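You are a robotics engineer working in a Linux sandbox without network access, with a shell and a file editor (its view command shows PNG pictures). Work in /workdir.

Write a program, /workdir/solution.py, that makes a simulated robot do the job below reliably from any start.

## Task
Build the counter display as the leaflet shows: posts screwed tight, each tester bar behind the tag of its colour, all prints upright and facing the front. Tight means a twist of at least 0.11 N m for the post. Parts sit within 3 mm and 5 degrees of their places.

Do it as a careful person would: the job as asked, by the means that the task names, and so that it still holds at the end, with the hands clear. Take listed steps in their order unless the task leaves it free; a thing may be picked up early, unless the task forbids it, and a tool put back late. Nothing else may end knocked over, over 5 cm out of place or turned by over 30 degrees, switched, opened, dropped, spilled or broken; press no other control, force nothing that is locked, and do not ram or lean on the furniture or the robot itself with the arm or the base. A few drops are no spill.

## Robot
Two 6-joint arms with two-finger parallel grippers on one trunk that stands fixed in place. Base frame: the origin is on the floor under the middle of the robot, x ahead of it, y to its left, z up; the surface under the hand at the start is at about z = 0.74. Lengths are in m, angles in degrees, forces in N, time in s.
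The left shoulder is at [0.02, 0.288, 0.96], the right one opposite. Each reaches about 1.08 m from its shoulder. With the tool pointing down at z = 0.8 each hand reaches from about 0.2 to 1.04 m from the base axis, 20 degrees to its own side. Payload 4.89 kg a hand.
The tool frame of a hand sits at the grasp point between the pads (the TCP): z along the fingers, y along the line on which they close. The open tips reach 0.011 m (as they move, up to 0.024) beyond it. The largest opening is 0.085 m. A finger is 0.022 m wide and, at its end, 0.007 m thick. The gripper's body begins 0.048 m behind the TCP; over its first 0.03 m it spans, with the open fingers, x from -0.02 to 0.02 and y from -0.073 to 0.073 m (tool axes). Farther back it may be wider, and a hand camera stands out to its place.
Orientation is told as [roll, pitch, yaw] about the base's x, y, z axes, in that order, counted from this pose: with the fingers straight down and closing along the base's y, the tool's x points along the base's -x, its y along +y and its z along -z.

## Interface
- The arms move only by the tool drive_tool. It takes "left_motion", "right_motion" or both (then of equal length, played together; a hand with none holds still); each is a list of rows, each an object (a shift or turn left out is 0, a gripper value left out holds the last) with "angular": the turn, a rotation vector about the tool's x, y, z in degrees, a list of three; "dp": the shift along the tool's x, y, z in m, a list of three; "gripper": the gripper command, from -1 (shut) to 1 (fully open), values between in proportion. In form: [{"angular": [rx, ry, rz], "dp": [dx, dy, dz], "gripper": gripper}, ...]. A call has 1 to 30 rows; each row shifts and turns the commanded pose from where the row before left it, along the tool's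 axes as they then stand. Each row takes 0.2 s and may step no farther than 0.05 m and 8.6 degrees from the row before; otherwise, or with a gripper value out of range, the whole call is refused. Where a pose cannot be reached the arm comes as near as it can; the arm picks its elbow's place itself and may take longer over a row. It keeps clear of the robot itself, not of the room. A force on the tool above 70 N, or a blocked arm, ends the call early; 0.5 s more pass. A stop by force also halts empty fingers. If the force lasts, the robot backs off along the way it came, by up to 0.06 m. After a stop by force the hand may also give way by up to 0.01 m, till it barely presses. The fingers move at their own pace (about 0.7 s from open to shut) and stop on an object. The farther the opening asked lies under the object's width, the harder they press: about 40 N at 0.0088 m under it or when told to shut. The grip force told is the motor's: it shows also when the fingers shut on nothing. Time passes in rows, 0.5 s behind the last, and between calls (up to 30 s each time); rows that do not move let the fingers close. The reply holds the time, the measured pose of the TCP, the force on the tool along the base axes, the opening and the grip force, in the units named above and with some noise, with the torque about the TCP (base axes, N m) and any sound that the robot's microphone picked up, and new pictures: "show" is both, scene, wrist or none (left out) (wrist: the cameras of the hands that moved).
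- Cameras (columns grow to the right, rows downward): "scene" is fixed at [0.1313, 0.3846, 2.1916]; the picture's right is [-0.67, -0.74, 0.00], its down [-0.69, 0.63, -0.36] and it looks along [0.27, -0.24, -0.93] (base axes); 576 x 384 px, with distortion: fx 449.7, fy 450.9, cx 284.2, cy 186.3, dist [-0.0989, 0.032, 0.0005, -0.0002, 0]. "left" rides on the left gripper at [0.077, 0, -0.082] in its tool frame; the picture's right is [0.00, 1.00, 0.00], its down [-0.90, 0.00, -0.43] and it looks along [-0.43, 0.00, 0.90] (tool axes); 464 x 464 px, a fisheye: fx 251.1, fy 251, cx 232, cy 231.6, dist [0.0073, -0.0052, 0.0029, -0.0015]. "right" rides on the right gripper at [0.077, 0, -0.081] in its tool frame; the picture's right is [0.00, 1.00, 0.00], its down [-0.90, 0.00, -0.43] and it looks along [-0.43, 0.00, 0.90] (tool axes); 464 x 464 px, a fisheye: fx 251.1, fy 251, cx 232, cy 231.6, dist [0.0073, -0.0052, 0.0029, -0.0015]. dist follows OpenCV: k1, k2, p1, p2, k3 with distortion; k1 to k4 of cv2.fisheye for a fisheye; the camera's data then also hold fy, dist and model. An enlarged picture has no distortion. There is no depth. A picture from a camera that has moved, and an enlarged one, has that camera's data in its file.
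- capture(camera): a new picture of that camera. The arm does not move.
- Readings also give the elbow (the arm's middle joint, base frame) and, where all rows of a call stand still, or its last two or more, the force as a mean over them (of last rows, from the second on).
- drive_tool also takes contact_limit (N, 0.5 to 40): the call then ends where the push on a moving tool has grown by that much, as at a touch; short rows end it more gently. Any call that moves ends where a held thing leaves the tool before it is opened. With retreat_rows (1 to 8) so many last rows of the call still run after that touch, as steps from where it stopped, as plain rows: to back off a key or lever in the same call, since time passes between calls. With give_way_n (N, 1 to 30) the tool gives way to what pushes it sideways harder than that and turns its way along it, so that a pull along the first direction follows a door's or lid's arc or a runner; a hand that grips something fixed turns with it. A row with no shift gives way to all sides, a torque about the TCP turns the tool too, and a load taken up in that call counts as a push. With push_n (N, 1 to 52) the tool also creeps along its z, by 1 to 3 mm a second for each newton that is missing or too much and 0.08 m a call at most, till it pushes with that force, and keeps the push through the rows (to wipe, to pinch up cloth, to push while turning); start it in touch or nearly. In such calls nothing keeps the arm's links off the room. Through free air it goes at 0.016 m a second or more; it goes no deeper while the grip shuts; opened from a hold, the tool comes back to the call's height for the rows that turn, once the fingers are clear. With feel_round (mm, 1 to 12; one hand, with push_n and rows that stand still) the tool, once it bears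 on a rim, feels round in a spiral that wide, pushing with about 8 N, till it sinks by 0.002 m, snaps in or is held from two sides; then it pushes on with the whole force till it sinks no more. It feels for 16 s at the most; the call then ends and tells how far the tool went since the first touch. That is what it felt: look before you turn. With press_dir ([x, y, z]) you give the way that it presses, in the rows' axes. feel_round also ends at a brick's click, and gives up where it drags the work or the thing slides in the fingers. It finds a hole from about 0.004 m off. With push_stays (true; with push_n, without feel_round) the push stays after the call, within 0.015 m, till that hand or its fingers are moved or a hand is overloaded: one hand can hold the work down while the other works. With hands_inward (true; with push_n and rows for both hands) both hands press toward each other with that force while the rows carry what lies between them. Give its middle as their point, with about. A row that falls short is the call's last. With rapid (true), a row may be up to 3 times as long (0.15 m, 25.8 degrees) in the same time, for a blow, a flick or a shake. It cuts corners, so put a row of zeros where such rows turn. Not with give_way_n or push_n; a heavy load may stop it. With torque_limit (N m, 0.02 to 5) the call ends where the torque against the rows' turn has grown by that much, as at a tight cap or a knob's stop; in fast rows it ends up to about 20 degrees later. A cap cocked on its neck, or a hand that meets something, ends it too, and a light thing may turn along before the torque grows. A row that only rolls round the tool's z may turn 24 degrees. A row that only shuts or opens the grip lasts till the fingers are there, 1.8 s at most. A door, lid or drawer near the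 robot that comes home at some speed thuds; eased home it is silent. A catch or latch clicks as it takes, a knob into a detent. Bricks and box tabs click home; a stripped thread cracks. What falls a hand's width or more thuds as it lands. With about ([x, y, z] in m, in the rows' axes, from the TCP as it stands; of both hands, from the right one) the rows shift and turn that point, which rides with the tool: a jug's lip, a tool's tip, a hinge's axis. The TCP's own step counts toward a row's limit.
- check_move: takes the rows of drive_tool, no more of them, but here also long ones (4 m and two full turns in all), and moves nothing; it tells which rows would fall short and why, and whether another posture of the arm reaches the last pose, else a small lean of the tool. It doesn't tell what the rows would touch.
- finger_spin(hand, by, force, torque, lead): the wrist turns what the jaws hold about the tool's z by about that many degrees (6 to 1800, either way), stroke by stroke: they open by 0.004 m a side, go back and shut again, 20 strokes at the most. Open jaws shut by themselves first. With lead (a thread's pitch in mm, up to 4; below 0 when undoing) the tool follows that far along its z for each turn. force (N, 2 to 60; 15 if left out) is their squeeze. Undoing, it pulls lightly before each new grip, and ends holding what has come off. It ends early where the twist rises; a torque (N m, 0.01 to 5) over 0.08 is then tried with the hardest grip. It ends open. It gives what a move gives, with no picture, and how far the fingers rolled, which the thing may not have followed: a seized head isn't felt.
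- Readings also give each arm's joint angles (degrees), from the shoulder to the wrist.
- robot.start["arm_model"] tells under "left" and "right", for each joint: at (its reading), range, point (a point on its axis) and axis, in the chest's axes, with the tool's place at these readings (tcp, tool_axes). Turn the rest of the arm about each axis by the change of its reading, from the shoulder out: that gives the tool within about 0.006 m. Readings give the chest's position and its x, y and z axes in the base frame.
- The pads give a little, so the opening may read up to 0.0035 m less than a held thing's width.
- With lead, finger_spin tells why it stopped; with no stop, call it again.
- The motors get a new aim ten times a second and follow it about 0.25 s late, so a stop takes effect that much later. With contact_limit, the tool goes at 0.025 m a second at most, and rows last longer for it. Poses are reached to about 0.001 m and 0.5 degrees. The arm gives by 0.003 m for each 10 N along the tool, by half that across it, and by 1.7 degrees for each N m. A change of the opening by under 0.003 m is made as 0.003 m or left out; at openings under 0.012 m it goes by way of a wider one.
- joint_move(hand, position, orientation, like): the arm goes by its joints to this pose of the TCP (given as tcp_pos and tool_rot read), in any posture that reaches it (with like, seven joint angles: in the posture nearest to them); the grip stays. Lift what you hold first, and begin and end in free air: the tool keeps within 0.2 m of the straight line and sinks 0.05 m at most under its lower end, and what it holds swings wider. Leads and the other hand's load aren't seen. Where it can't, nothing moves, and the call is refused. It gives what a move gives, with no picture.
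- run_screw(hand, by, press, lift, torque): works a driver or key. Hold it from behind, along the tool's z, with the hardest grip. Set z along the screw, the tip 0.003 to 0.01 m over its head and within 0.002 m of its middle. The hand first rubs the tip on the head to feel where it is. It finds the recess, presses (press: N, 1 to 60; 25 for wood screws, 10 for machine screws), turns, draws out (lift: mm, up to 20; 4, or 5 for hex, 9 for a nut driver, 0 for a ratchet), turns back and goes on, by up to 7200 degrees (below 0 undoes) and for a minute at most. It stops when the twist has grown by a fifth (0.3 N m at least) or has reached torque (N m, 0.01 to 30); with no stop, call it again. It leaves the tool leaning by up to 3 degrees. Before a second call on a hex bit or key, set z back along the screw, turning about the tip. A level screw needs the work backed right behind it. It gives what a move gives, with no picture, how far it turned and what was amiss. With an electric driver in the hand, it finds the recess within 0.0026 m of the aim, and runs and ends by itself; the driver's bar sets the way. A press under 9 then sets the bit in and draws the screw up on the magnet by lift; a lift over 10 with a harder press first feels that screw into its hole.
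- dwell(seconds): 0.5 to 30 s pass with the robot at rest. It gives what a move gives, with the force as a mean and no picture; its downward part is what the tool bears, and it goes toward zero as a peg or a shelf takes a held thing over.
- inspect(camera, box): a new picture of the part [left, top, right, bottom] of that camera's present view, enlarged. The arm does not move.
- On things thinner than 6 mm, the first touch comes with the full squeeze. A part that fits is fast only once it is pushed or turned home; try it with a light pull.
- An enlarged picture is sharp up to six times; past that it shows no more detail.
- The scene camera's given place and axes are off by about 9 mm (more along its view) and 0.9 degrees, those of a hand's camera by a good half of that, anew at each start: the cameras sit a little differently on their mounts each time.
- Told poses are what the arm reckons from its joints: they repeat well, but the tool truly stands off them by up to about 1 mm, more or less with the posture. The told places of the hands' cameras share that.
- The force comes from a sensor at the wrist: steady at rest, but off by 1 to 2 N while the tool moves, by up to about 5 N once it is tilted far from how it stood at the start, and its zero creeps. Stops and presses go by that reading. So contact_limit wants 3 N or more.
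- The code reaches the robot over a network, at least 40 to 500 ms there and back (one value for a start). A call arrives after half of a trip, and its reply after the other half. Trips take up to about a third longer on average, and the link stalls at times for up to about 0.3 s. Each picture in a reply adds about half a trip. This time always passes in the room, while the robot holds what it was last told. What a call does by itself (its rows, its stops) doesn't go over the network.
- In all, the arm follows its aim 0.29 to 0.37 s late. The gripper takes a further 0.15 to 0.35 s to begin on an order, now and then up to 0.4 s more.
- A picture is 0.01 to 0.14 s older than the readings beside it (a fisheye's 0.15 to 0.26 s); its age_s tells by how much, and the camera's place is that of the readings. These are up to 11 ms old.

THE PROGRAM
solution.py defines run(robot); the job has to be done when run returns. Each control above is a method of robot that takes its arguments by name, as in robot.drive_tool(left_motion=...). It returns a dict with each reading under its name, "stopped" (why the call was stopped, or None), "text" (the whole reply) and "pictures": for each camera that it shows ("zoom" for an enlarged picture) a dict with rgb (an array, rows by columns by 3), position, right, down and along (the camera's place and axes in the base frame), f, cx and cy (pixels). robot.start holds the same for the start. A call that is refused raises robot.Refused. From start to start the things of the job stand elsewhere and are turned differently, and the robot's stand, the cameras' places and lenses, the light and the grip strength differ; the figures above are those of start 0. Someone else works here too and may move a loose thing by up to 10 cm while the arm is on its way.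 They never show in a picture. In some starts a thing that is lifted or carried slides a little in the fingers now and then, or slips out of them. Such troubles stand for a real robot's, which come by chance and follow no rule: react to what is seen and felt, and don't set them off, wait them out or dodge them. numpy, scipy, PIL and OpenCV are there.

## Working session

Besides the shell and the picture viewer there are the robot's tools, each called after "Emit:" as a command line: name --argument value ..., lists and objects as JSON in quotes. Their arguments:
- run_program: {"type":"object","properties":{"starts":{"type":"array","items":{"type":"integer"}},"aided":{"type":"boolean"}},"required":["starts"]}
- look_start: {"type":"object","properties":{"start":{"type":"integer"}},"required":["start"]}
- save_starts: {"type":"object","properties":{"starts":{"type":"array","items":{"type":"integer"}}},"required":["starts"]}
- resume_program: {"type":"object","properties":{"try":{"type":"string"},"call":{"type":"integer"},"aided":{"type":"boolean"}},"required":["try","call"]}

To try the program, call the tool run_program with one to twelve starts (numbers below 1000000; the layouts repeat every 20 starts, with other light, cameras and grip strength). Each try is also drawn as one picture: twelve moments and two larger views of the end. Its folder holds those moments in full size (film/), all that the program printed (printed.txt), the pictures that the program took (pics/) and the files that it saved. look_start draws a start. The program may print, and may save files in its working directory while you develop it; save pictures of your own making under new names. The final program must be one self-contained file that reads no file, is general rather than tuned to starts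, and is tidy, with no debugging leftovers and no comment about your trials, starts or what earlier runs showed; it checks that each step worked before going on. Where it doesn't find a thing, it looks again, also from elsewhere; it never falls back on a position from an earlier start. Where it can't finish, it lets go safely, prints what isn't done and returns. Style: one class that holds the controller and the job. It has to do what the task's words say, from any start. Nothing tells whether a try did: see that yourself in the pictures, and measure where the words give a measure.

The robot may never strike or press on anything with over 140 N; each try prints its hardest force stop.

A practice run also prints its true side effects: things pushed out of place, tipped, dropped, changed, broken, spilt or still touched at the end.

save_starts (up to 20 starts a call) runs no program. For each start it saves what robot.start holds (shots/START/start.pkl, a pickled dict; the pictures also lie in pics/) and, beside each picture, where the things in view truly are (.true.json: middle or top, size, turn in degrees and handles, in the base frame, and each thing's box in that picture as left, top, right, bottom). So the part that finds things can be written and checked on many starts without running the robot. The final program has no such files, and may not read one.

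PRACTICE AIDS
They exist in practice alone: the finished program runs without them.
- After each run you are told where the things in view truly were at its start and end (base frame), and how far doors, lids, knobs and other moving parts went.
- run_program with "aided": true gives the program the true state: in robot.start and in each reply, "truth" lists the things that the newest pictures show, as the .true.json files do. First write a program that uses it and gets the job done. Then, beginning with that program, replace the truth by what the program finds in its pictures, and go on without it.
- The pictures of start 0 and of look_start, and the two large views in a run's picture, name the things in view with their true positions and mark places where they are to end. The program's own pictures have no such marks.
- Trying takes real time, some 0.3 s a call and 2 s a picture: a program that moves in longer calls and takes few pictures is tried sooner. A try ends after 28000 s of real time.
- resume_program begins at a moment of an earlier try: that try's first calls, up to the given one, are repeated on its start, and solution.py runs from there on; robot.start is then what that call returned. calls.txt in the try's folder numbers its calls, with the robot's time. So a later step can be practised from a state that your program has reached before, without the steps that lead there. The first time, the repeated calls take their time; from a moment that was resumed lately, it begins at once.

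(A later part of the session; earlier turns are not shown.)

```bash
cd /workdir; wc -l src/*.py; cat src/a_head.py src/b_motion.py
```

```text
   404 src/a_head.py
   205 src/b_motion.py
    86 src/c_vision.py
    16 src/collect.py
   312 src/d_fit.py
   160 src/e_find.py
   128 src/e_trace.py
   238 src/f_grasp.py
   220 src/g_job.py
     4 src/y_tail.py
    59 src/z_dev.py
  1832 total
"""Builds the counter display: cheeks, posts, shelves, tags, tester bars and header.

Parts are found by fitting their shapes to the hand cameras' pictures. A pose is a 4 x 4
matrix in the robot's base frame. A part's own frame has its origin under its middle, x to
the back of the finished display, y to the left and z up. Shapes are given in millimetres.
"""
import itertools
from types import SimpleNamespace as Record

import cv2
import numpy as np
from scipy import ndimage
from scipy.spatial.transform import Rotation

MM = 0.001
DEG = np.pi / 180
X, Y, Z = np.eye(3)
SIDE = {"left": 1, "right": -1}
OTHER = {"left": "right", "right": "left"}
DOWN = np.diag([-1.0, 1.0, -1.0, 1.0])
LENS = np.array([0.077, 0.0, -0.082])
HUB = {"left": np.array([0.06, 0.42, 0.96]), "right": np.array([0.06, -0.42, 0.96])}
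PARKING = {"left": (0.38, 0.36, 1.1), "right": (0.38, -0.45, 1.1)}

# A colour is a stretch in (log red/green, log blue/green), a slack round it and a range of
# log brightness, all counted from the table's wood.
COLOURS = {
    "teal": ((-0.38, 0.21), (-1.3, 0.17), 0.08, -2.0, 0.1),
    "white": ((-0.11, 0.19), (-0.14, 0.25), 0.05, -0.15, 1.0),
    "wood": ((0.06, -0.12), (0.35, -0.5), 0.08, -1.8, -0.25),
    "mint": ((-0.5, 0.18), (-1.1, 0.2), 0.09, -0.9, 0.3),
    "rose": ((0.1, 0.3), (0.3, 0.38), 0.07, -1.1, 0.2),
    "oat": ((-0.05, 0.04), (-0.03, -0.04), 0.05, -0.7, 0.3),
    "charcoal": ((-0.13, 0.24), (-0.18, 0.33), 0.05, -2.5, -0.55),
}

# blocks: x, y and z range, rounding, colour.  rods: x, y, z range, radius, colour.
# pockets: x and y range, z.  holes: x, y, z, radius.  marks: x, y and z range, colour.
# pillow: x, y, z and rounding along one long edge of a pack, from its middle to its fin.
# prints: x of a face, then y and z of the corners of a line that is printed on it.
SHAPES = {
    "base": dict(
        blocks=[(-104, 104, -155, 155, 0, 18, 0, "teal")],
        rods=[(82, y, 18, 31, 4, None) for y in (110, -110)],
        pockets=[(-88.5, 44.5, y - 5.5, y + 5.5, 18) for y in (136, -136)]),
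    "cheek": dict(
        blocks=[(4, 66, -5, 5, 0, 88, 0.6, "wood"), (-66, 4, -5, 5, 0, 28, 0.6, "wood")],
        rods=[(36, 0, 88, 101, 3.5, None), (-36, 0, 28, 41, 3.5, None)]),
    "post": dict(rods=[(0, 0, 0, 190, 11, "wood"), (0, 0, 190, 205, 3.5, None)]),
    "shelf": dict(
        blocks=[(-28, 28, -146, 146, 0, 18, 0, "white")],
        pockets=[(-0.4, 22.2, y - 59.4, y + 59.4, 18) for y in (64, -64)]
        + [(-23.5, -16.7, y - 23.5, y + 23.5, 18) for y in (64, -64)],
        holes=[(0, y, 18, 3.9) for y in (136, -136)],
        marks=[(-29, -27, -146, 146, 0, 18, None)]),
    "tag": dict(blocks=[(-3, 3, -23, 23, 0, 27, 0.6, "own")], marks=[(-4, 4, -24, 24, 0, 14, None)]),
    "bar": dict(
        blocks=[(-10.5, 10.5, -41, 41, 0, 61, 8, None), (-0.4, 0.4, -57.3, 57.3, 0, 61, 0, None)],
        pillow=[(10, 0, 60.5, 5.6), (10, 35.6, 58.8, 3.9), (9.7, 41.4, 57.4, 5), (8, 47.1, 58.7, 1.4),
                (3.9, 50, 58.6, 1.3), (1.5, 52.3, 59, 0)],
        prints=[(-10.5, -6, 54, -40, 54, -40, 42, -8.5, 42, -8.5, 34.8, 5.5, 34.8, 5.7, 50, -5, 50),
                (-10.5, 28.5, 45, 28.5, 35, 18.5, 35, 18.5, 45), (-10.5, 40, 18.3, -40, 18.3)],
        marks=[(-11, 11, -40, 40, 46, 62, "own"), (-1, 1, -58, 58, -1, 60, None)]),
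    "header": dict(
        blocks=[(-13, 13, -124, 124, 0, 12, 0, "teal"), (-3, 3, -95, 95, 12, 91, 0, "teal")],
        holes=[(0, y, 12, 4.7) for y in (110, -110)],
        marks=[(-2.9, 4, -96, 96, 13, 92, "white")]),
}

# The leaflet's order: kind, colour, index of the part that carries it (0 is the base), place on that.
LEAFLET = [
    ("cheek", None, 0, (-22, 136, 6)), ("cheek", None, 0, (-22, -136, 6)),
    ("post", None, 0, (82, 110, 18)), ("post", None, 0, (82, -110, 18)),
    ("shelf", None, 0, (-58, 0, 34)), ("shelf", None, 0, (14, 0, 94)),
    ("tag", "mint", 5, (-20.1, 64, 7)), ("tag", "rose", 5, (-20.1, -64, 7)),
    ("tag", "charcoal", 6, (-20.1, 64, 7)), ("tag", "oat", 6, (-20.1, -64, 7)),
    ("bar", "mint", 5, (10.9, 64, 6)), ("bar", "rose", 5, (10.9, -64, 6)),
    ("bar", "charcoal", 6, (10.9, 64, 6)), ("bar", "oat", 6, (10.9, -64, 6)),
    ("header", None, 0, (82, 0, 208)),
]
THREAD = 6 * MM
TWIST = 0.17

# How deep a part goes into its seat, from what depth on it may be pushed, and its play in x and y.
FITS = {"cheek": (12, 5, 0.6, 0.6), "post": (7, 2, 0.8, 0.8), "shelf": (14, 2, 1.2, 1.2),
        "tag": (11, 2, 0.4, 0.5), "bar": (12, 2, 0.8, 1.8), "header": (15, 2, 1.8, 1.8)}

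# Ways to take a part: cost, closing axis, width, points for the pads to cover.
GRASPS = {
    "cheek": [(0, Y, 10, [(22, 0, 72)]), (1, X, 62, [(35, 0, 55)]), (3, Y, 10, [(-52, 0, 14), (52, 0, 14)]),
              (3, Z, 28, [(-12, 0, 14), (-56, 0, 14)])],
    "post": [(0, Y, 22, [(0, 0, 162)]), (1, Y, 22, [(0, 0, 100)]), (4, Y, 22, [(0, 0, 30)])],
    "shelf": [(0, X, 56, [(0, 0, 11)]), (1, X, 56, [(0, 45, 11), (0, -45, 11)]), (1, Z, 18, [(20, 0, 9), (-20, 0, 9)])],
    "tag": [(0, X, 6, [(0, 0, 22.5)]), (1, Y, 46, [(0, 0, 12)]), (2, Y, 46, [(0, 0, z) for z in (4, 17, 22)]),
            (2, X, 6, [(0, 0, 4.5), (0, 18, 13.5), (0, -18, 13.5)]), (3, Z, 27, [(0, y, 13.5) for y in (0, 16, -16)])],
    "bar": [(0, X, 21, [(0, 0, 52)]), (1, Z, 61, [(0, 28, 30.5), (0, -28, 30.5)]),
            (2, X, 21, [(0, 0, 9), (0, 32, 30.5), (0, -32, 30.5)]), (2, Z, 61, [(0, 0, 30.5)])],
    "header": [(0, X, 6, [(0, 0, 70)]), (1, X, 6, [(0, 55, 70), (0, -55, 70)]), (1, Z, 12, [(9, 0, 6), (-9, 0, 6)]),
               (1, X, 26, [(0, 0, 4)]), (4, X, 6, [(0, 82, 60), (0, -82, 60)])],
}

# Faces that tell which way round a part is: x, the least share of the print that stands out,
# then y and z ranges of print and of plain ground.
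PRINTS = {
    "tag": [(-3, 0.3, [(-7, 7, 15.5, 22)], [(-21.5, -20, 14, 24), (20, 21.5, 14, 24), (-18, 18, 24.5, 25)])],
    "bar": [(-10.5, 0.72, [(19, 28, 36, 48), (-6, 4, 36, 48)], [(8, 15, 34, 46), (31, 37, 33, 43), (-39, -31, 32, 39)]),
            (10.5, 0.68, [(-12, 14, 15, 30)], [(-14, 14, 35, 39), (-21, -17, 15, 30), (20, 23, 15, 30)])],
}

# The piece of rack round a part that stands in one.
RACKS = {"cheek": (-50, 50, -11, 11, -3, 12), "tag": (-28, 28, -15, 15, -3, 8), "bar": (-28, 28, -35, 35, -3, 12)}

# How a part that doesn't stand upright may lie, as turns in degrees.
LYING = {"base": [], "cheek": [90 * X, -90 * X], "post": [90 * X], "shelf": [90 * Y, -90 * Y, 180 * Y],
         "tag": [90 * Y, -90 * Y], "bar": [90 * Y, -90 * Y], "header": [97 * Y, -97 * Y]}

# Stretches of the table round the base (x and y range) and the parts that are sought there first.
ZONES = [((-250, 150, 160, 560), ("shelf", "cheek")), ((0, 350, -500, -100), ("header",)),
         ((-230, 100, -500, -170), ("post", "bar", "tag")), ((-330, -110, -220, 220), ()), ((110, 330, -200, 160), ())]

# Spaces round the base that the hands keep out of: the wall, the leaflet and the shop's stock.
KEEP_OUT = [(-900, 900, 620, 900, 0, 1500), (165, 600, 80, 620, 0, 280), (-300, 600, -900, -520, 0, 90)]

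# Scores of a fit: worth a closer look, enough to follow a known part, to accept a find, beyond doubt.
MAYBE, SEEN, FOUND, SURE = 0.23, 0.33, 0.44, 0.55
STANDOFF = 0.07
CELL = 0.004


#DEV{
class Spy:
    def __init__(self, robot):
        self.inner, self.truth = robot, {}

    def __getattr__(self, name):
        call = getattr(self.inner, name)
        if name not in ("capture", "inspect"):
            return call

        def wrapped(**k):
            reply = call(**k)
            self.truth = reply.get("truth") or (self.truth if name == "inspect" else [])
            return reply
        return wrapped


#DEV}
def frame(shift=(0, 0, 0), turn=(0, 0, 0)):
    """The pose, or stack of poses, with this position and rotation vector."""
    shift, turn = np.broadcast_arrays(np.asarray(shift, float), np.asarray(turn, float))
    pose = np.tile(np.eye(4), shift.shape[:-1] + (1, 1))
    rotation = Rotation.from_rotvec(turn.reshape(-1, 3).copy()).as_matrix()
    pose[..., :3, :3] = rotation.reshape(shift.shape + (3,))
    pose[..., :3, 3] = shift
    return pose


def from_axes(x, y, z, origin=(0, 0, 0)):
    pose = np.eye(4)
    pose[:3] = np.column_stack([x, y, z, origin])
    return pose


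def inverse(pose):
    return np.linalg.inv(pose)


def carry(pose, points):
    """Points (..., n, 3) moved by poses (..., 4, 4)."""
    return points @ np.swapaxes(pose[..., :3, :3], -1, -2) + pose[..., None, :3, 3]


def unit(vectors):
    return vectors / (np.linalg.norm(vectors, axis=-1, keepdims=True) + 1e-12)


def difference(start, end):
    """The shift and the turn, in base axes, that lead from one pose to another."""
    turn = Rotation.from_matrix(end[:3, :3] @ start[:3, :3].T).as_rotvec()
    return end[:3, 3] - start[:3, 3], turn


def between(start, end, shares):
    """Poses at these shares of the straight way from one pose to another."""
    shift, turn = difference(start, end)
    shares = np.asarray(shares, float)[..., None]
    poses = frame(turn=shares * turn) @ start
    poses[..., :3, 3] = start[:3, 3] + shares * shift
    return poses


def square(middle, reach):
    """The x and y range round a point."""
    return np.repeat(middle[:2], 2) + np.array([-1, 1, -1, 1]) * reach


def ring(count):
    """So many level directions all round."""
    angles = np.arange(count)[:, None] * 2 * np.pi / count
    return np.cos(angles) * X + np.sin(angles) * Y


def best_of(poses, count, measure):
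    """So many of the poses with the highest measure, the best first."""
    values = [measure(poses[i:i + 4000]) for i in range(0, len(poses), 4000)]
    return poses[np.argsort(-np.concatenate([[], *values]))[:count]]


def boxes_of(ranges, scale=MM):
    """Boxes (pose of the middle, half sizes) for rows of x, y and z ranges."""
    ranges = np.array(ranges, float).reshape(-1, 3, 2) * scale
    return frame(ranges.mean(2)), np.abs(ranges[..., 1] - ranges[..., 0]) / 2


def joined(groups):
    return tuple(np.concatenate(column) for column in zip(*groups))


def box_gaps(poses, half, others, other_half):
    """Least gap between each of the boxes (..., n) and any of the other boxes (m)."""
    flat = poses.reshape(-1, 4, 4)
    half = np.broadcast_to(half, poses.shape[:-2] + (3,)).reshape(-1, 3)
    back = inverse(others)
    middles = carry(back, flat[:, :3, 3])
    rough = np.linalg.norm(np.maximum(np.abs(middles) - other_half[:, None], 0), axis=2)
    j, i = np.nonzero(rough - np.linalg.norm(half, axis=1) < 0.03)
    own = np.swapaxes(back[j, :3, :3] @ flat[i, :3, :3], 1, 2)
    crossed = np.cross(np.eye(3)[:, None], own[:, None]).reshape(-1, 9, 3) + 1e-7 * Z
    axes = np.concatenate([np.broadcast_to(np.eye(3), own.shape), own, unit(crossed)], 1)
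    apart = (np.abs(axes @ middles[j, i][..., None]) - np.abs(axes) @ other_half[j][..., None]
             - np.abs(axes @ np.swapaxes(own, 1, 2)) @ half[i][..., None])
    gaps = np.full(len(flat), 0.03)
    np.minimum.at(gaps, i, apart[..., 0].max(1, initial=-1))
    return gaps.reshape(poses.shape[:-2])


def ray_box(origins, rays, pose, half):
    """How far the rays run till they meet the box; infinite where they miss it."""
    start = (origins - pose[:3, 3]) @ pose[:3, :3]
    rays = rays @ pose[:3, :3] + 1e-12
    low, high = (-half - start) / rays, (half - start) / rays
    enter, leave = np.minimum(low, high).max(-1), np.maximum(low, high).min(-1)
    return np.where((enter < leave) & (leave > 0), enter, np.inf)


def fingertip(width):
    """How far the fingertips reach beyond the TCP at this opening."""
    return np.sqrt(0.0575 ** 2 - (width / 2 - 0.0055) ** 2) - 0.033


def gripper_boxes(width):
    """The gripper in its tool frame; the last box is its camera."""
    pad, tip = width / 2 / MM, fingertip(width) / MM
    knuckle, wide = pad + 31, 62 + 0.28 * pad
    finger = [(11, pad, pad + 7.5, tip - 6, tip), (11, pad, pad + 14.5, tip - 43, tip - 6),
              (14, pad + 2, knuckle, tip - 53, tip - 43),
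              (15, pad + 2, (knuckle + wide) / 2, tip - 72, tip - 53),
              (19, 10, wide, -78 - 0.4 * pad, tip - 72)]
    return boxes_of([(-x, x, s * a, s * b, c, d) for x, a, b, c, d in finger for s in (1, -1)]
                    + [(-20, 20, -38, 38, -100, -48), (-36, 36, -36, 36, -200, -95),
                       (-58, -30, -18, 18, -125, -84), (66, 100, -20, 20, -118, -80)])


def make_shape(blocks=(), rods=(), pockets=(), holes=(), pillow=(), prints=(), marks=()):
    """Samples of a shape's edges and coloured faces, and the boxes that it fills."""
    edges, skin = [], []
    ranges = [b[:6] for b in blocks] + [(x - r, x + r, y - r, y + r, a, b) for x, y, a, b, r, _ in rods]
    limits = np.array(ranges, float).reshape(-1, 3, 2)
    pitch = max(np.ptp(limits) / 30, 2.5)

    def spaced(start, end, least=5):
        count = max(least, int(np.linalg.norm(end - start) / pitch))
        return start + (np.arange(count)[:, None] + 1) / (count + 1) * (end - start)

    def buried(point, own):
        inside = ((point > limits[..., 0]) & (point < limits[..., 1])).all(1)
        return np.delete(inside, own).any()

    def line(start, end, first, second, radius=0, own=-1):
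        for point in spaced(start, end):
            rim = point + radius * unit(first + second)
            if own < 0 or not any(buried(rim + s * (first - second), own) for s in (1, -1)):
                edges.append((point, unit(end - start), first, second, radius, own))

    def paint(point, normal, colour, own):
        for mark in marks:
            if (mark[0:6:2] <= point).all() and (point <= mark[1:6:2]).all():
                colour = mark[6]
        if colour and not buried(point + normal, own):
            skin.append((point, normal, colour))

    for own, (*_, radius, colour) in enumerate(blocks):
        middle, half = limits[own].mean(1), np.ptp(limits[own], axis=1) / 2
        for (a, b, c), s in itertools.product([(X, Y, Z), (Y, Z, X), (Z, X, Y)], (1, -1)):
            for t in (1, -1) if colour else ():
                corner, run = middle + (s * a + t * b) * (half - radius), c * (half - radius)
                line(corner - run, corner + run, s * a, t * b, radius, own)
            inner = np.maximum(half - radius, half / 2)
            for u, v in itertools.product(spaced(-b * inner, b * inner, 1), spaced(-c * inner, c * inner, 1)):
                paint(middle + s * a * half + u + v, s * a, colour, own)
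    for own, (x, y, low, high, radius, colour) in enumerate(rods, len(blocks)):
        foot, head = np.array([x, y, low], float), np.array([x, y, high], float)
        for out in ring(4):
            line(foot, head, out, np.cross(Z, out), radius, own)
        for out in ring(0 if colour else 12):
< truncated lines 319-360 >
...ddle=(corners.min(0) + corners.max(0)) / 2, size=np.linalg.norm(np.ptp(corners, axis=0)),
                  edges=edges, skin=skin, limits=limits)


def assemble(pieces):
    """One shape out of several, each with its shift, without the samples that lie under another piece."""
    edges, skin, limits = [], [], []
    for shape, shift in pieces:
        edges += [(point + shift, *rest, own + len(limits) * (own >= 0)) for point, *rest, own in shape.edges]
        skin += [(point + shift, *rest) for point, *rest in shape.skin]
        limits += list(shape.limits + np.array(shift)[:, None])
    low, high = np.array(limits).transpose(2, 0, 1)

    def covered(point):
        return ((low[:, :2] < point[:2]).all(1) & (point[:2] < high[:, :2]).all(1) & (point[2] < low[:, 2] + 13)).any()

    return packed([edge for edge in edges if not covered(edge[0] + (edge[4] + 1) * (edge[2] + edge[3]))],
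                  [spot for spot in skin if spot[1][2] > 0 and not covered(spot[0] + Z)], np.array(limits))


def make_grasps(shape, ways):
    """Tool poses in the part's frame, from all sides and to several depths, with their widths and costs."""
    grasps = []
    for cost, axis, width, anchors in ways:
        alongs = carry(frame(turn=np.arange(0, 360, 15)[:, None] * DEG * axis), np.roll(axis, 1)[None])[:, 0]
        poses, half = gripper_boxes((width + 3) * MM)
        for anchor, along, past, closing in itertools.product(anchors, alongs, (8, 4.5, 1.5), (axis, -axis)):
            origin = np.multiply(anchor, MM) + (past * MM - fingertip(width * MM)) * along
            tool = from_axes(np.cross(closing, along), closing, along, origin)
            if box_gaps(tool @ poses, half, *shape.boxes).min() > MM:
                grasps.append(Record(tool=tool, width=width * MM, cost=cost + (8 - past) * 0.12))
    return grasps


def project(view, points, camera=None):
    """Pixels of points, and the points' distances from the camera."""
    camera = view.camera if camera is None else camera
    local = (points - camera[:3, 3]) @ camera[:3, :3]
    across = np.hypot(local[..., 0], local[..., 1]) + 1e-9
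    if view.lens is None:
        scale = 1 / np.maximum(local[..., 2], 1e-3)
    else:
        angle = np.arctan2(across, local[..., 2])
        scale = angle * np.polyval(view.lens, angle * angle) / across
    return local[..., :2] * scale[..., None] * view.focal + view.centre, np.hypot(across, local[..., 2])


def outline(shape, poses, eye, count=None):
    """Where the shape's edges lie as seen from the eye, which show, and which are its silhouette."""
    point, first, second, radius = (a[:count] for a in (shape.point, shape.first, shape.second, shape.radius))
    eyes = np.einsum("...ji,...j->...i", poses[..., :3, :3], eye - poses[..., :3, 3])
    a = eyes @ first.T - (point * first).sum(1) - radius / 2
    b = eyes @ second.T - (point * second).sum(1) - radius / 2
    rim = (a > 0) != (b > 0)
    out = unit(np.where(rim, np.abs(b), 1)[..., None] * first + np.where(rim, np.abs(a), 1)[..., None] * second)
    back = np.swapaxes(poses[..., :3, :3], -1, -2)
    shows = rim | ((a > 0) & (radius < 1.5 * MM))
    return carry(poses, point + radius[:, None] * out), shape.along[:count] @ back, out @ back, shows, rim


class DisplayBuilder:
    """Looks, plans and drives both arms to build the display. A failed step raises RuntimeError."""

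    def __init__(self, robot):
        self.robot = robot
        self.robot = Spy(robot)  #DEV
        self.state = robot.start
        self.random = np.random.default_rng(0)
        self.shapes = {kind: make_shape(**spec) for kind, spec in SHAPES.items()}
        self.grasps = {kind: make_grasps(self.shapes[kind], ways) for kind, ways in GRASPS.items()}
        self.skew = {hand: np.eye(4) for hand in SIDE}
        self.mount = {hand: np.eye(4) for hand in SIDE}
        self.aim = {hand: self.tool(hand) for hand in SIDE}
        self.held = {hand: None for hand in SIDE}
        self.table = 0.74
        self.base = self.thing("base")
        self.things = [self.base] + [self.thing(kind, colour) for kind, colour, _, _ in LEAFLET]
        self.built = self.thing("base")
        self.built.members = [self.base]
        for part, (_, _, carrier, place) in zip(self.things[1:], LEAFLET):
            part.carrier, part.seat = self.things[carrier], frame(np.multiply(place, MM))
        self.room = [boxes_of([(-1, 0.15, -1, 1, 0, 2)], 1)]
        self.unseen, self.racks = [], []
        self.wall, self.shaken = 0.6, False
        self.wood, self.first_view = {}, {}
        for hand in SIDE:
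            self.view_of(hand, robot.start["pictures"][hand])

    def thing(self, kind, colour=None):
        return Record(kind=kind, colour=colour, name=f"{colour} {kind}" if colour else kind,
                      shape=self.shapes[kind], pose=None, hold=None, grasp=None, hand=None, carrier=None, seat=None,
                      placed=False, lost=True, askew=False, before=None, odds=np.zeros(4), tried=[], doubts=[], members=[])

    # ------------------------------------------------------------------ driving

    def tool(self, hand):
        """The tool's pose as read, brought in line with the place of its camera in the last picture."""
        turn = Rotation.from_euler("xyz", self.state[hand + "_tool_rot"], degrees=True).as_rotvec()
        return frame(self.state[hand + "_tcp_pos"], turn) @ DOWN @ self.skew[hand]

    def width(self, hand):
        return self.state[hand + "_grip_width"]

    def offset(self, hand, pose):
        """How far the tool is from this pose, a degree counting as 2.5 mm."""
        shift, turn = map(np.linalg.norm, difference(self.tool(hand), pose))
        return max(shift, 2.5 * MM * turn / DEG)

    def drive(self, hand, *poses, step=0.04, **limits):
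        """Moves the tool straight through these poses; tells whether it got there."""
        stations = [self.aim[hand]]
        for pose in poses:
            shift, turn = map(np.linalg.norm, difference(stations[-1], pose))
            count = int(max(shift / step, turn / (7 * DEG))) + 1
            stations.extend(between(stations[-1], pose, np.arange(1, count + 1) / count))
        steps = inverse(np.array(stations[:-1])) @ np.array(stations[1:])
        turns = Rotation.from_matrix(steps[:, :3, :3]).as_rotvec(degrees=True)
        rows = [{"dp": s[:3, 3].tolist(), "angular": t.tolist()} for s, t in zip(steps, turns)]
        rows += [] if limits else [{"dp": [0, 0, 0]}] * 2
        for first in range(0, len(rows), 30):
            self.state = self.robot.drive_tool(**{hand + "_motion": rows[first:first + 30]}, **limits)
            if self.state["stopped"]:
                break
        arrived = not self.state["stopped"] and self.offset(hand, poses[-1]) < 0.01
        if not arrived and not (limits and "changed by as much" in (self.state["stopped"] or "")): self.log("  !stop", hand, (self.state["stopped"] or "")[:60], *[v.round(3) for v in difference(self.tool(hand), poses[-1])], self.state[hand + "_tcp_pos"], self.state[hand + "_tool_rot"])  #DEV
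        reached = poses[-1] if arrived else min(stations, key=lambda pose: self.offset(hand, pose))
        self.aim[hand] = between(reached, self.tool(hand), 0.3 if self.offset(hand, reached) < 0.003 else 1)
        self.check_hold(hand)
        return arrived

    def grip(self, hand, width):
        command = float(np.clip(width / 0.0425 - 1, -1, 1))
        self.state = self.robot.drive_tool(**{hand + "_motion": [{"gripper": command}]})

    def holder(self, part):
        return next((hand for hand in SIDE if self.held[hand] is part), None)

    def check_hold(self, hand):
        """Keeps track of the part in this hand, and raises if it has left the fingers."""
        part = self.held[hand]
        if part:
            if self.width(hand) < part.grasp.width - 0.004 or self.state[hand + "_finger_force"] < 5:
                self.held[hand] = None
                part.pose, part.lost = self.tool(hand) @ part.hold, True
                self.shaken |= np.linalg.norm((self.middle(part) - self.base.pose[:3, 3])[:2]) < 0.22
                raise RuntimeError(f"the {part.name} has left the fingers")
            part.pose = self.tool(hand) @ part.hold

    # ------------------------------------------------------------------ planning

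    def arm(self, hand, tools):
        """For tool poses: which the arm reaches, its last joint's angle, and its three wrist housings."""
        side, hub, along = SIDE[hand], HUB[hand], tools[:, :3, 2]
        wrist = tools[:, :3, 3] - 0.242 * along
        offset = wrist - hub
        span = np.hypot(offset[:, 0], offset[:, 1])
        heading = np.arctan2(offset[:, 1], offset[:, 0]) + side * np.arcsin(0.1333 / np.maximum(span, 0.14))
        lateral = np.stack([-np.sin(heading), np.cos(heading), 0 * heading], 1)
        link = np.cross(along, lateral)
        middle = wrist - 0.1 * unit(link)
        outer = middle + side * 0.1333 * lateral
        roll = np.arctan2((link * tools[:, :3, 1]).sum(1), -(link * tools[:, :3, 0]).sum(1))
        reach = np.linalg.norm(outer - hub, axis=1)
        good = ((reach > 0.25) & (reach < 0.805) & (span > 0.25) & (np.abs(roll) < 165 * DEG)
                & (np.linalg.norm(link, axis=1) > 0.45) & (unit(link)[:, 2] > -0.6) & (along[:, 2] < 0.1)
                & (outer[:, 1] + np.abs(lateral) @ (0.06, 0.055, 0) + 0.01 < self.wall))
        return good, roll, np.stack([wrist, middle, outer], 1)

    def placed_boxes(self, things):
        return [(t.pose @ t.shape.boxes[0], t.shape.boxes[1]) for t in things if not t.lost]

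    def obstacles(self, *ignored):
        """Boxes of the room and of all things that are neither in a hand nor named here."""
        skipped = [id(t) for t in (*ignored, *self.held.values())]
        table = boxes_of([(0, 2, -2, 2, 0, self.table)], 1)
        things = self.placed_boxes([t for t in self.things if id(t) not in skipped])
        return joined([table] + self.room + self.racks + self.unseen + things)

    def clearance(self, hand, tools, width, obstacles, load=None):
        """Least gap of the hand, its wrist and its load to the obstacles; -1 where out of reach."""
        good, _, housings = self.arm(hand, tools)
        poses, half = joined([gripper_boxes(width)] + ([load] if load else []))
        gaps = np.full(len(tools), -1.0)
        gaps[good] = np.minimum(box_gaps(tools[good, None] @ poses, half, *obstacles).min(1),
                                box_gaps(frame(housings[good]), np.full(3, 0.045), *obstacles).min(1))
        return gaps

    def other_arm(self, hand):
        """Boxes of the other hand and of its wrist."""
        other = self.tool(OTHER[hand])
        poses, half = gripper_boxes(self.width(OTHER[hand]))
        return [(other @ poses, half), (frame(self.arm(OTHER[hand], other[None])[2][0]), np.full((3, 3), 0.06))]

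    def surroundings(self, hand):
        """All obstacles to this hand, the other arm and what that holds included."""
        part = None if self.held[hand] else self.held[OTHER[hand]]
        return joined([self.obstacles()] + self.other_arm(hand) + self.placed_boxes([part] if part else []))

    def route(self, hand, start, goal, width, obstacles, load=None):
        """Waypoints that rise, cross well clear of the obstacles and come down on the goal, or None."""
        obstacles = joined([obstacles, boxes_of([(0, 2, -2, 2, 0, self.table + 0.02)], 1)])
        nudges = np.linspace(0, 1, 300)[:, None] * self.random.normal(size=(2, 300, 3))
        nearby = start @ frame(0.01 * nudges[0], 3 * DEG * nudges[1])
        start = nearby[self.arm(hand, nearby)[0].argmax()]

        def raised(pose, margin):
            poses = frame(np.arange(0, max(0.01, 1.22 - pose[2, 3]), 0.03)[:, None] * Z) @ pose
            gaps = self.clearance(hand, poses, width, obstacles, load)
            free = np.logical_and.accumulate(gaps[1:] > min(gaps[0], 0) - MM)
            return poses[np.append(True, free) & (gaps > margin)]

        def crossing(a, b, bulge):
            rolls = self.arm(hand, np.array([a, b]))[1]
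            a, b = np.array([a, b]) @ frame(turn=-rolls[:, None] * Z)
            shift, turn = map(np.linalg.norm, difference(a, b))
            count = (shift + np.linalg.norm(bulge)) / 0.02 + (turn + np.ptp(rolls)) / (5 * DEG)
            shares = np.linspace(0, 1, int(count) + 2)[:, None]
            poses = between(a, b, shares[:, 0]) @ frame(turn=(rolls[0] + shares * (rolls[1] - rolls[0])) * Z)
            return frame(np.sin(np.pi * shares) * bulge) @ poses

        def length(way):
            a, b, bulge = way
            return a[2, 3] + b[2, 3] + np.linalg.norm(a[:3, 3] - b[:3, 3]) + 1.5 * np.linalg.norm(bulge)

        bulges = [up * Z - near * X for up in (0, 0.06, 0.12) for near in (0, 0.1, 0.2)]
        for margin in (0.025, 0.015, 0.006):
            for way in sorted(itertools.product(raised(start, margin), raised(goal, margin), bulges), key=length)[:300]:
                poses = crossing(*way)
                if all(self.clearance(hand, some, width, obstacles, load).min() > margin for some in (poses[::5], poses)):
                    return [poses[0], *poses[:-1:5], poses[-1], poses[-1], goal]
        return None

    def load(self, part, hold):
        return hold @ part.shape.boxes[0], part.shape.boxes[1]

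    def move_clear(self, hand, distance, ways, margin):
        """Shifts the hand and its load in the direction that best keeps this margin, by choice the first."""
        part = self.held[hand]
        poses = frame(np.linspace(0, distance, 5)[1:, None, None] * ways) @ self.aim[hand]
        gaps = self.clearance(hand, poses.reshape(-1, 4, 4), self.width(hand), self.surroundings(hand),
                              part and self.load(part, part.hold))
        worth = np.minimum(gaps, margin).reshape(4, -1).mean(0) + 0.005 * ways @ ways[0]
        self.drive(hand, poses[-1, worth.argmax()], step=0.005, contact_limit=25)

    def travel(self, hand, *goals):
        """Takes the hand, with what it holds, round all known obstacles to the first of these poses with a free way."""
        part = self.held[hand]
        for cramped in range(3):
            if cramped:
                self.log("  !cramped", hand)  #DEV
                self.move_clear(hand, 0.06, unit(np.vstack([Z, Z + ring(8), ring(8), ring(8) - Z])), 0.03)
            for goal in goals:
                way = self.route(hand, self.tool(hand), goal, self.width(hand), self.surroundings(hand),
                                 part and self.load(part, part.hold))
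                if way:
                    if self.drive(hand, *way):
                        return
                    raise RuntimeError(f"the {hand} hand was stopped on its way")
        raise RuntimeError(f"no free way for the {hand} hand")

    def park(self, hand):
        if np.linalg.norm(self.tool(hand)[:3, 3] - PARKING[hand]) > 0.02:
            self.travel(hand, frame(PARKING[hand]) @ DOWN)
```

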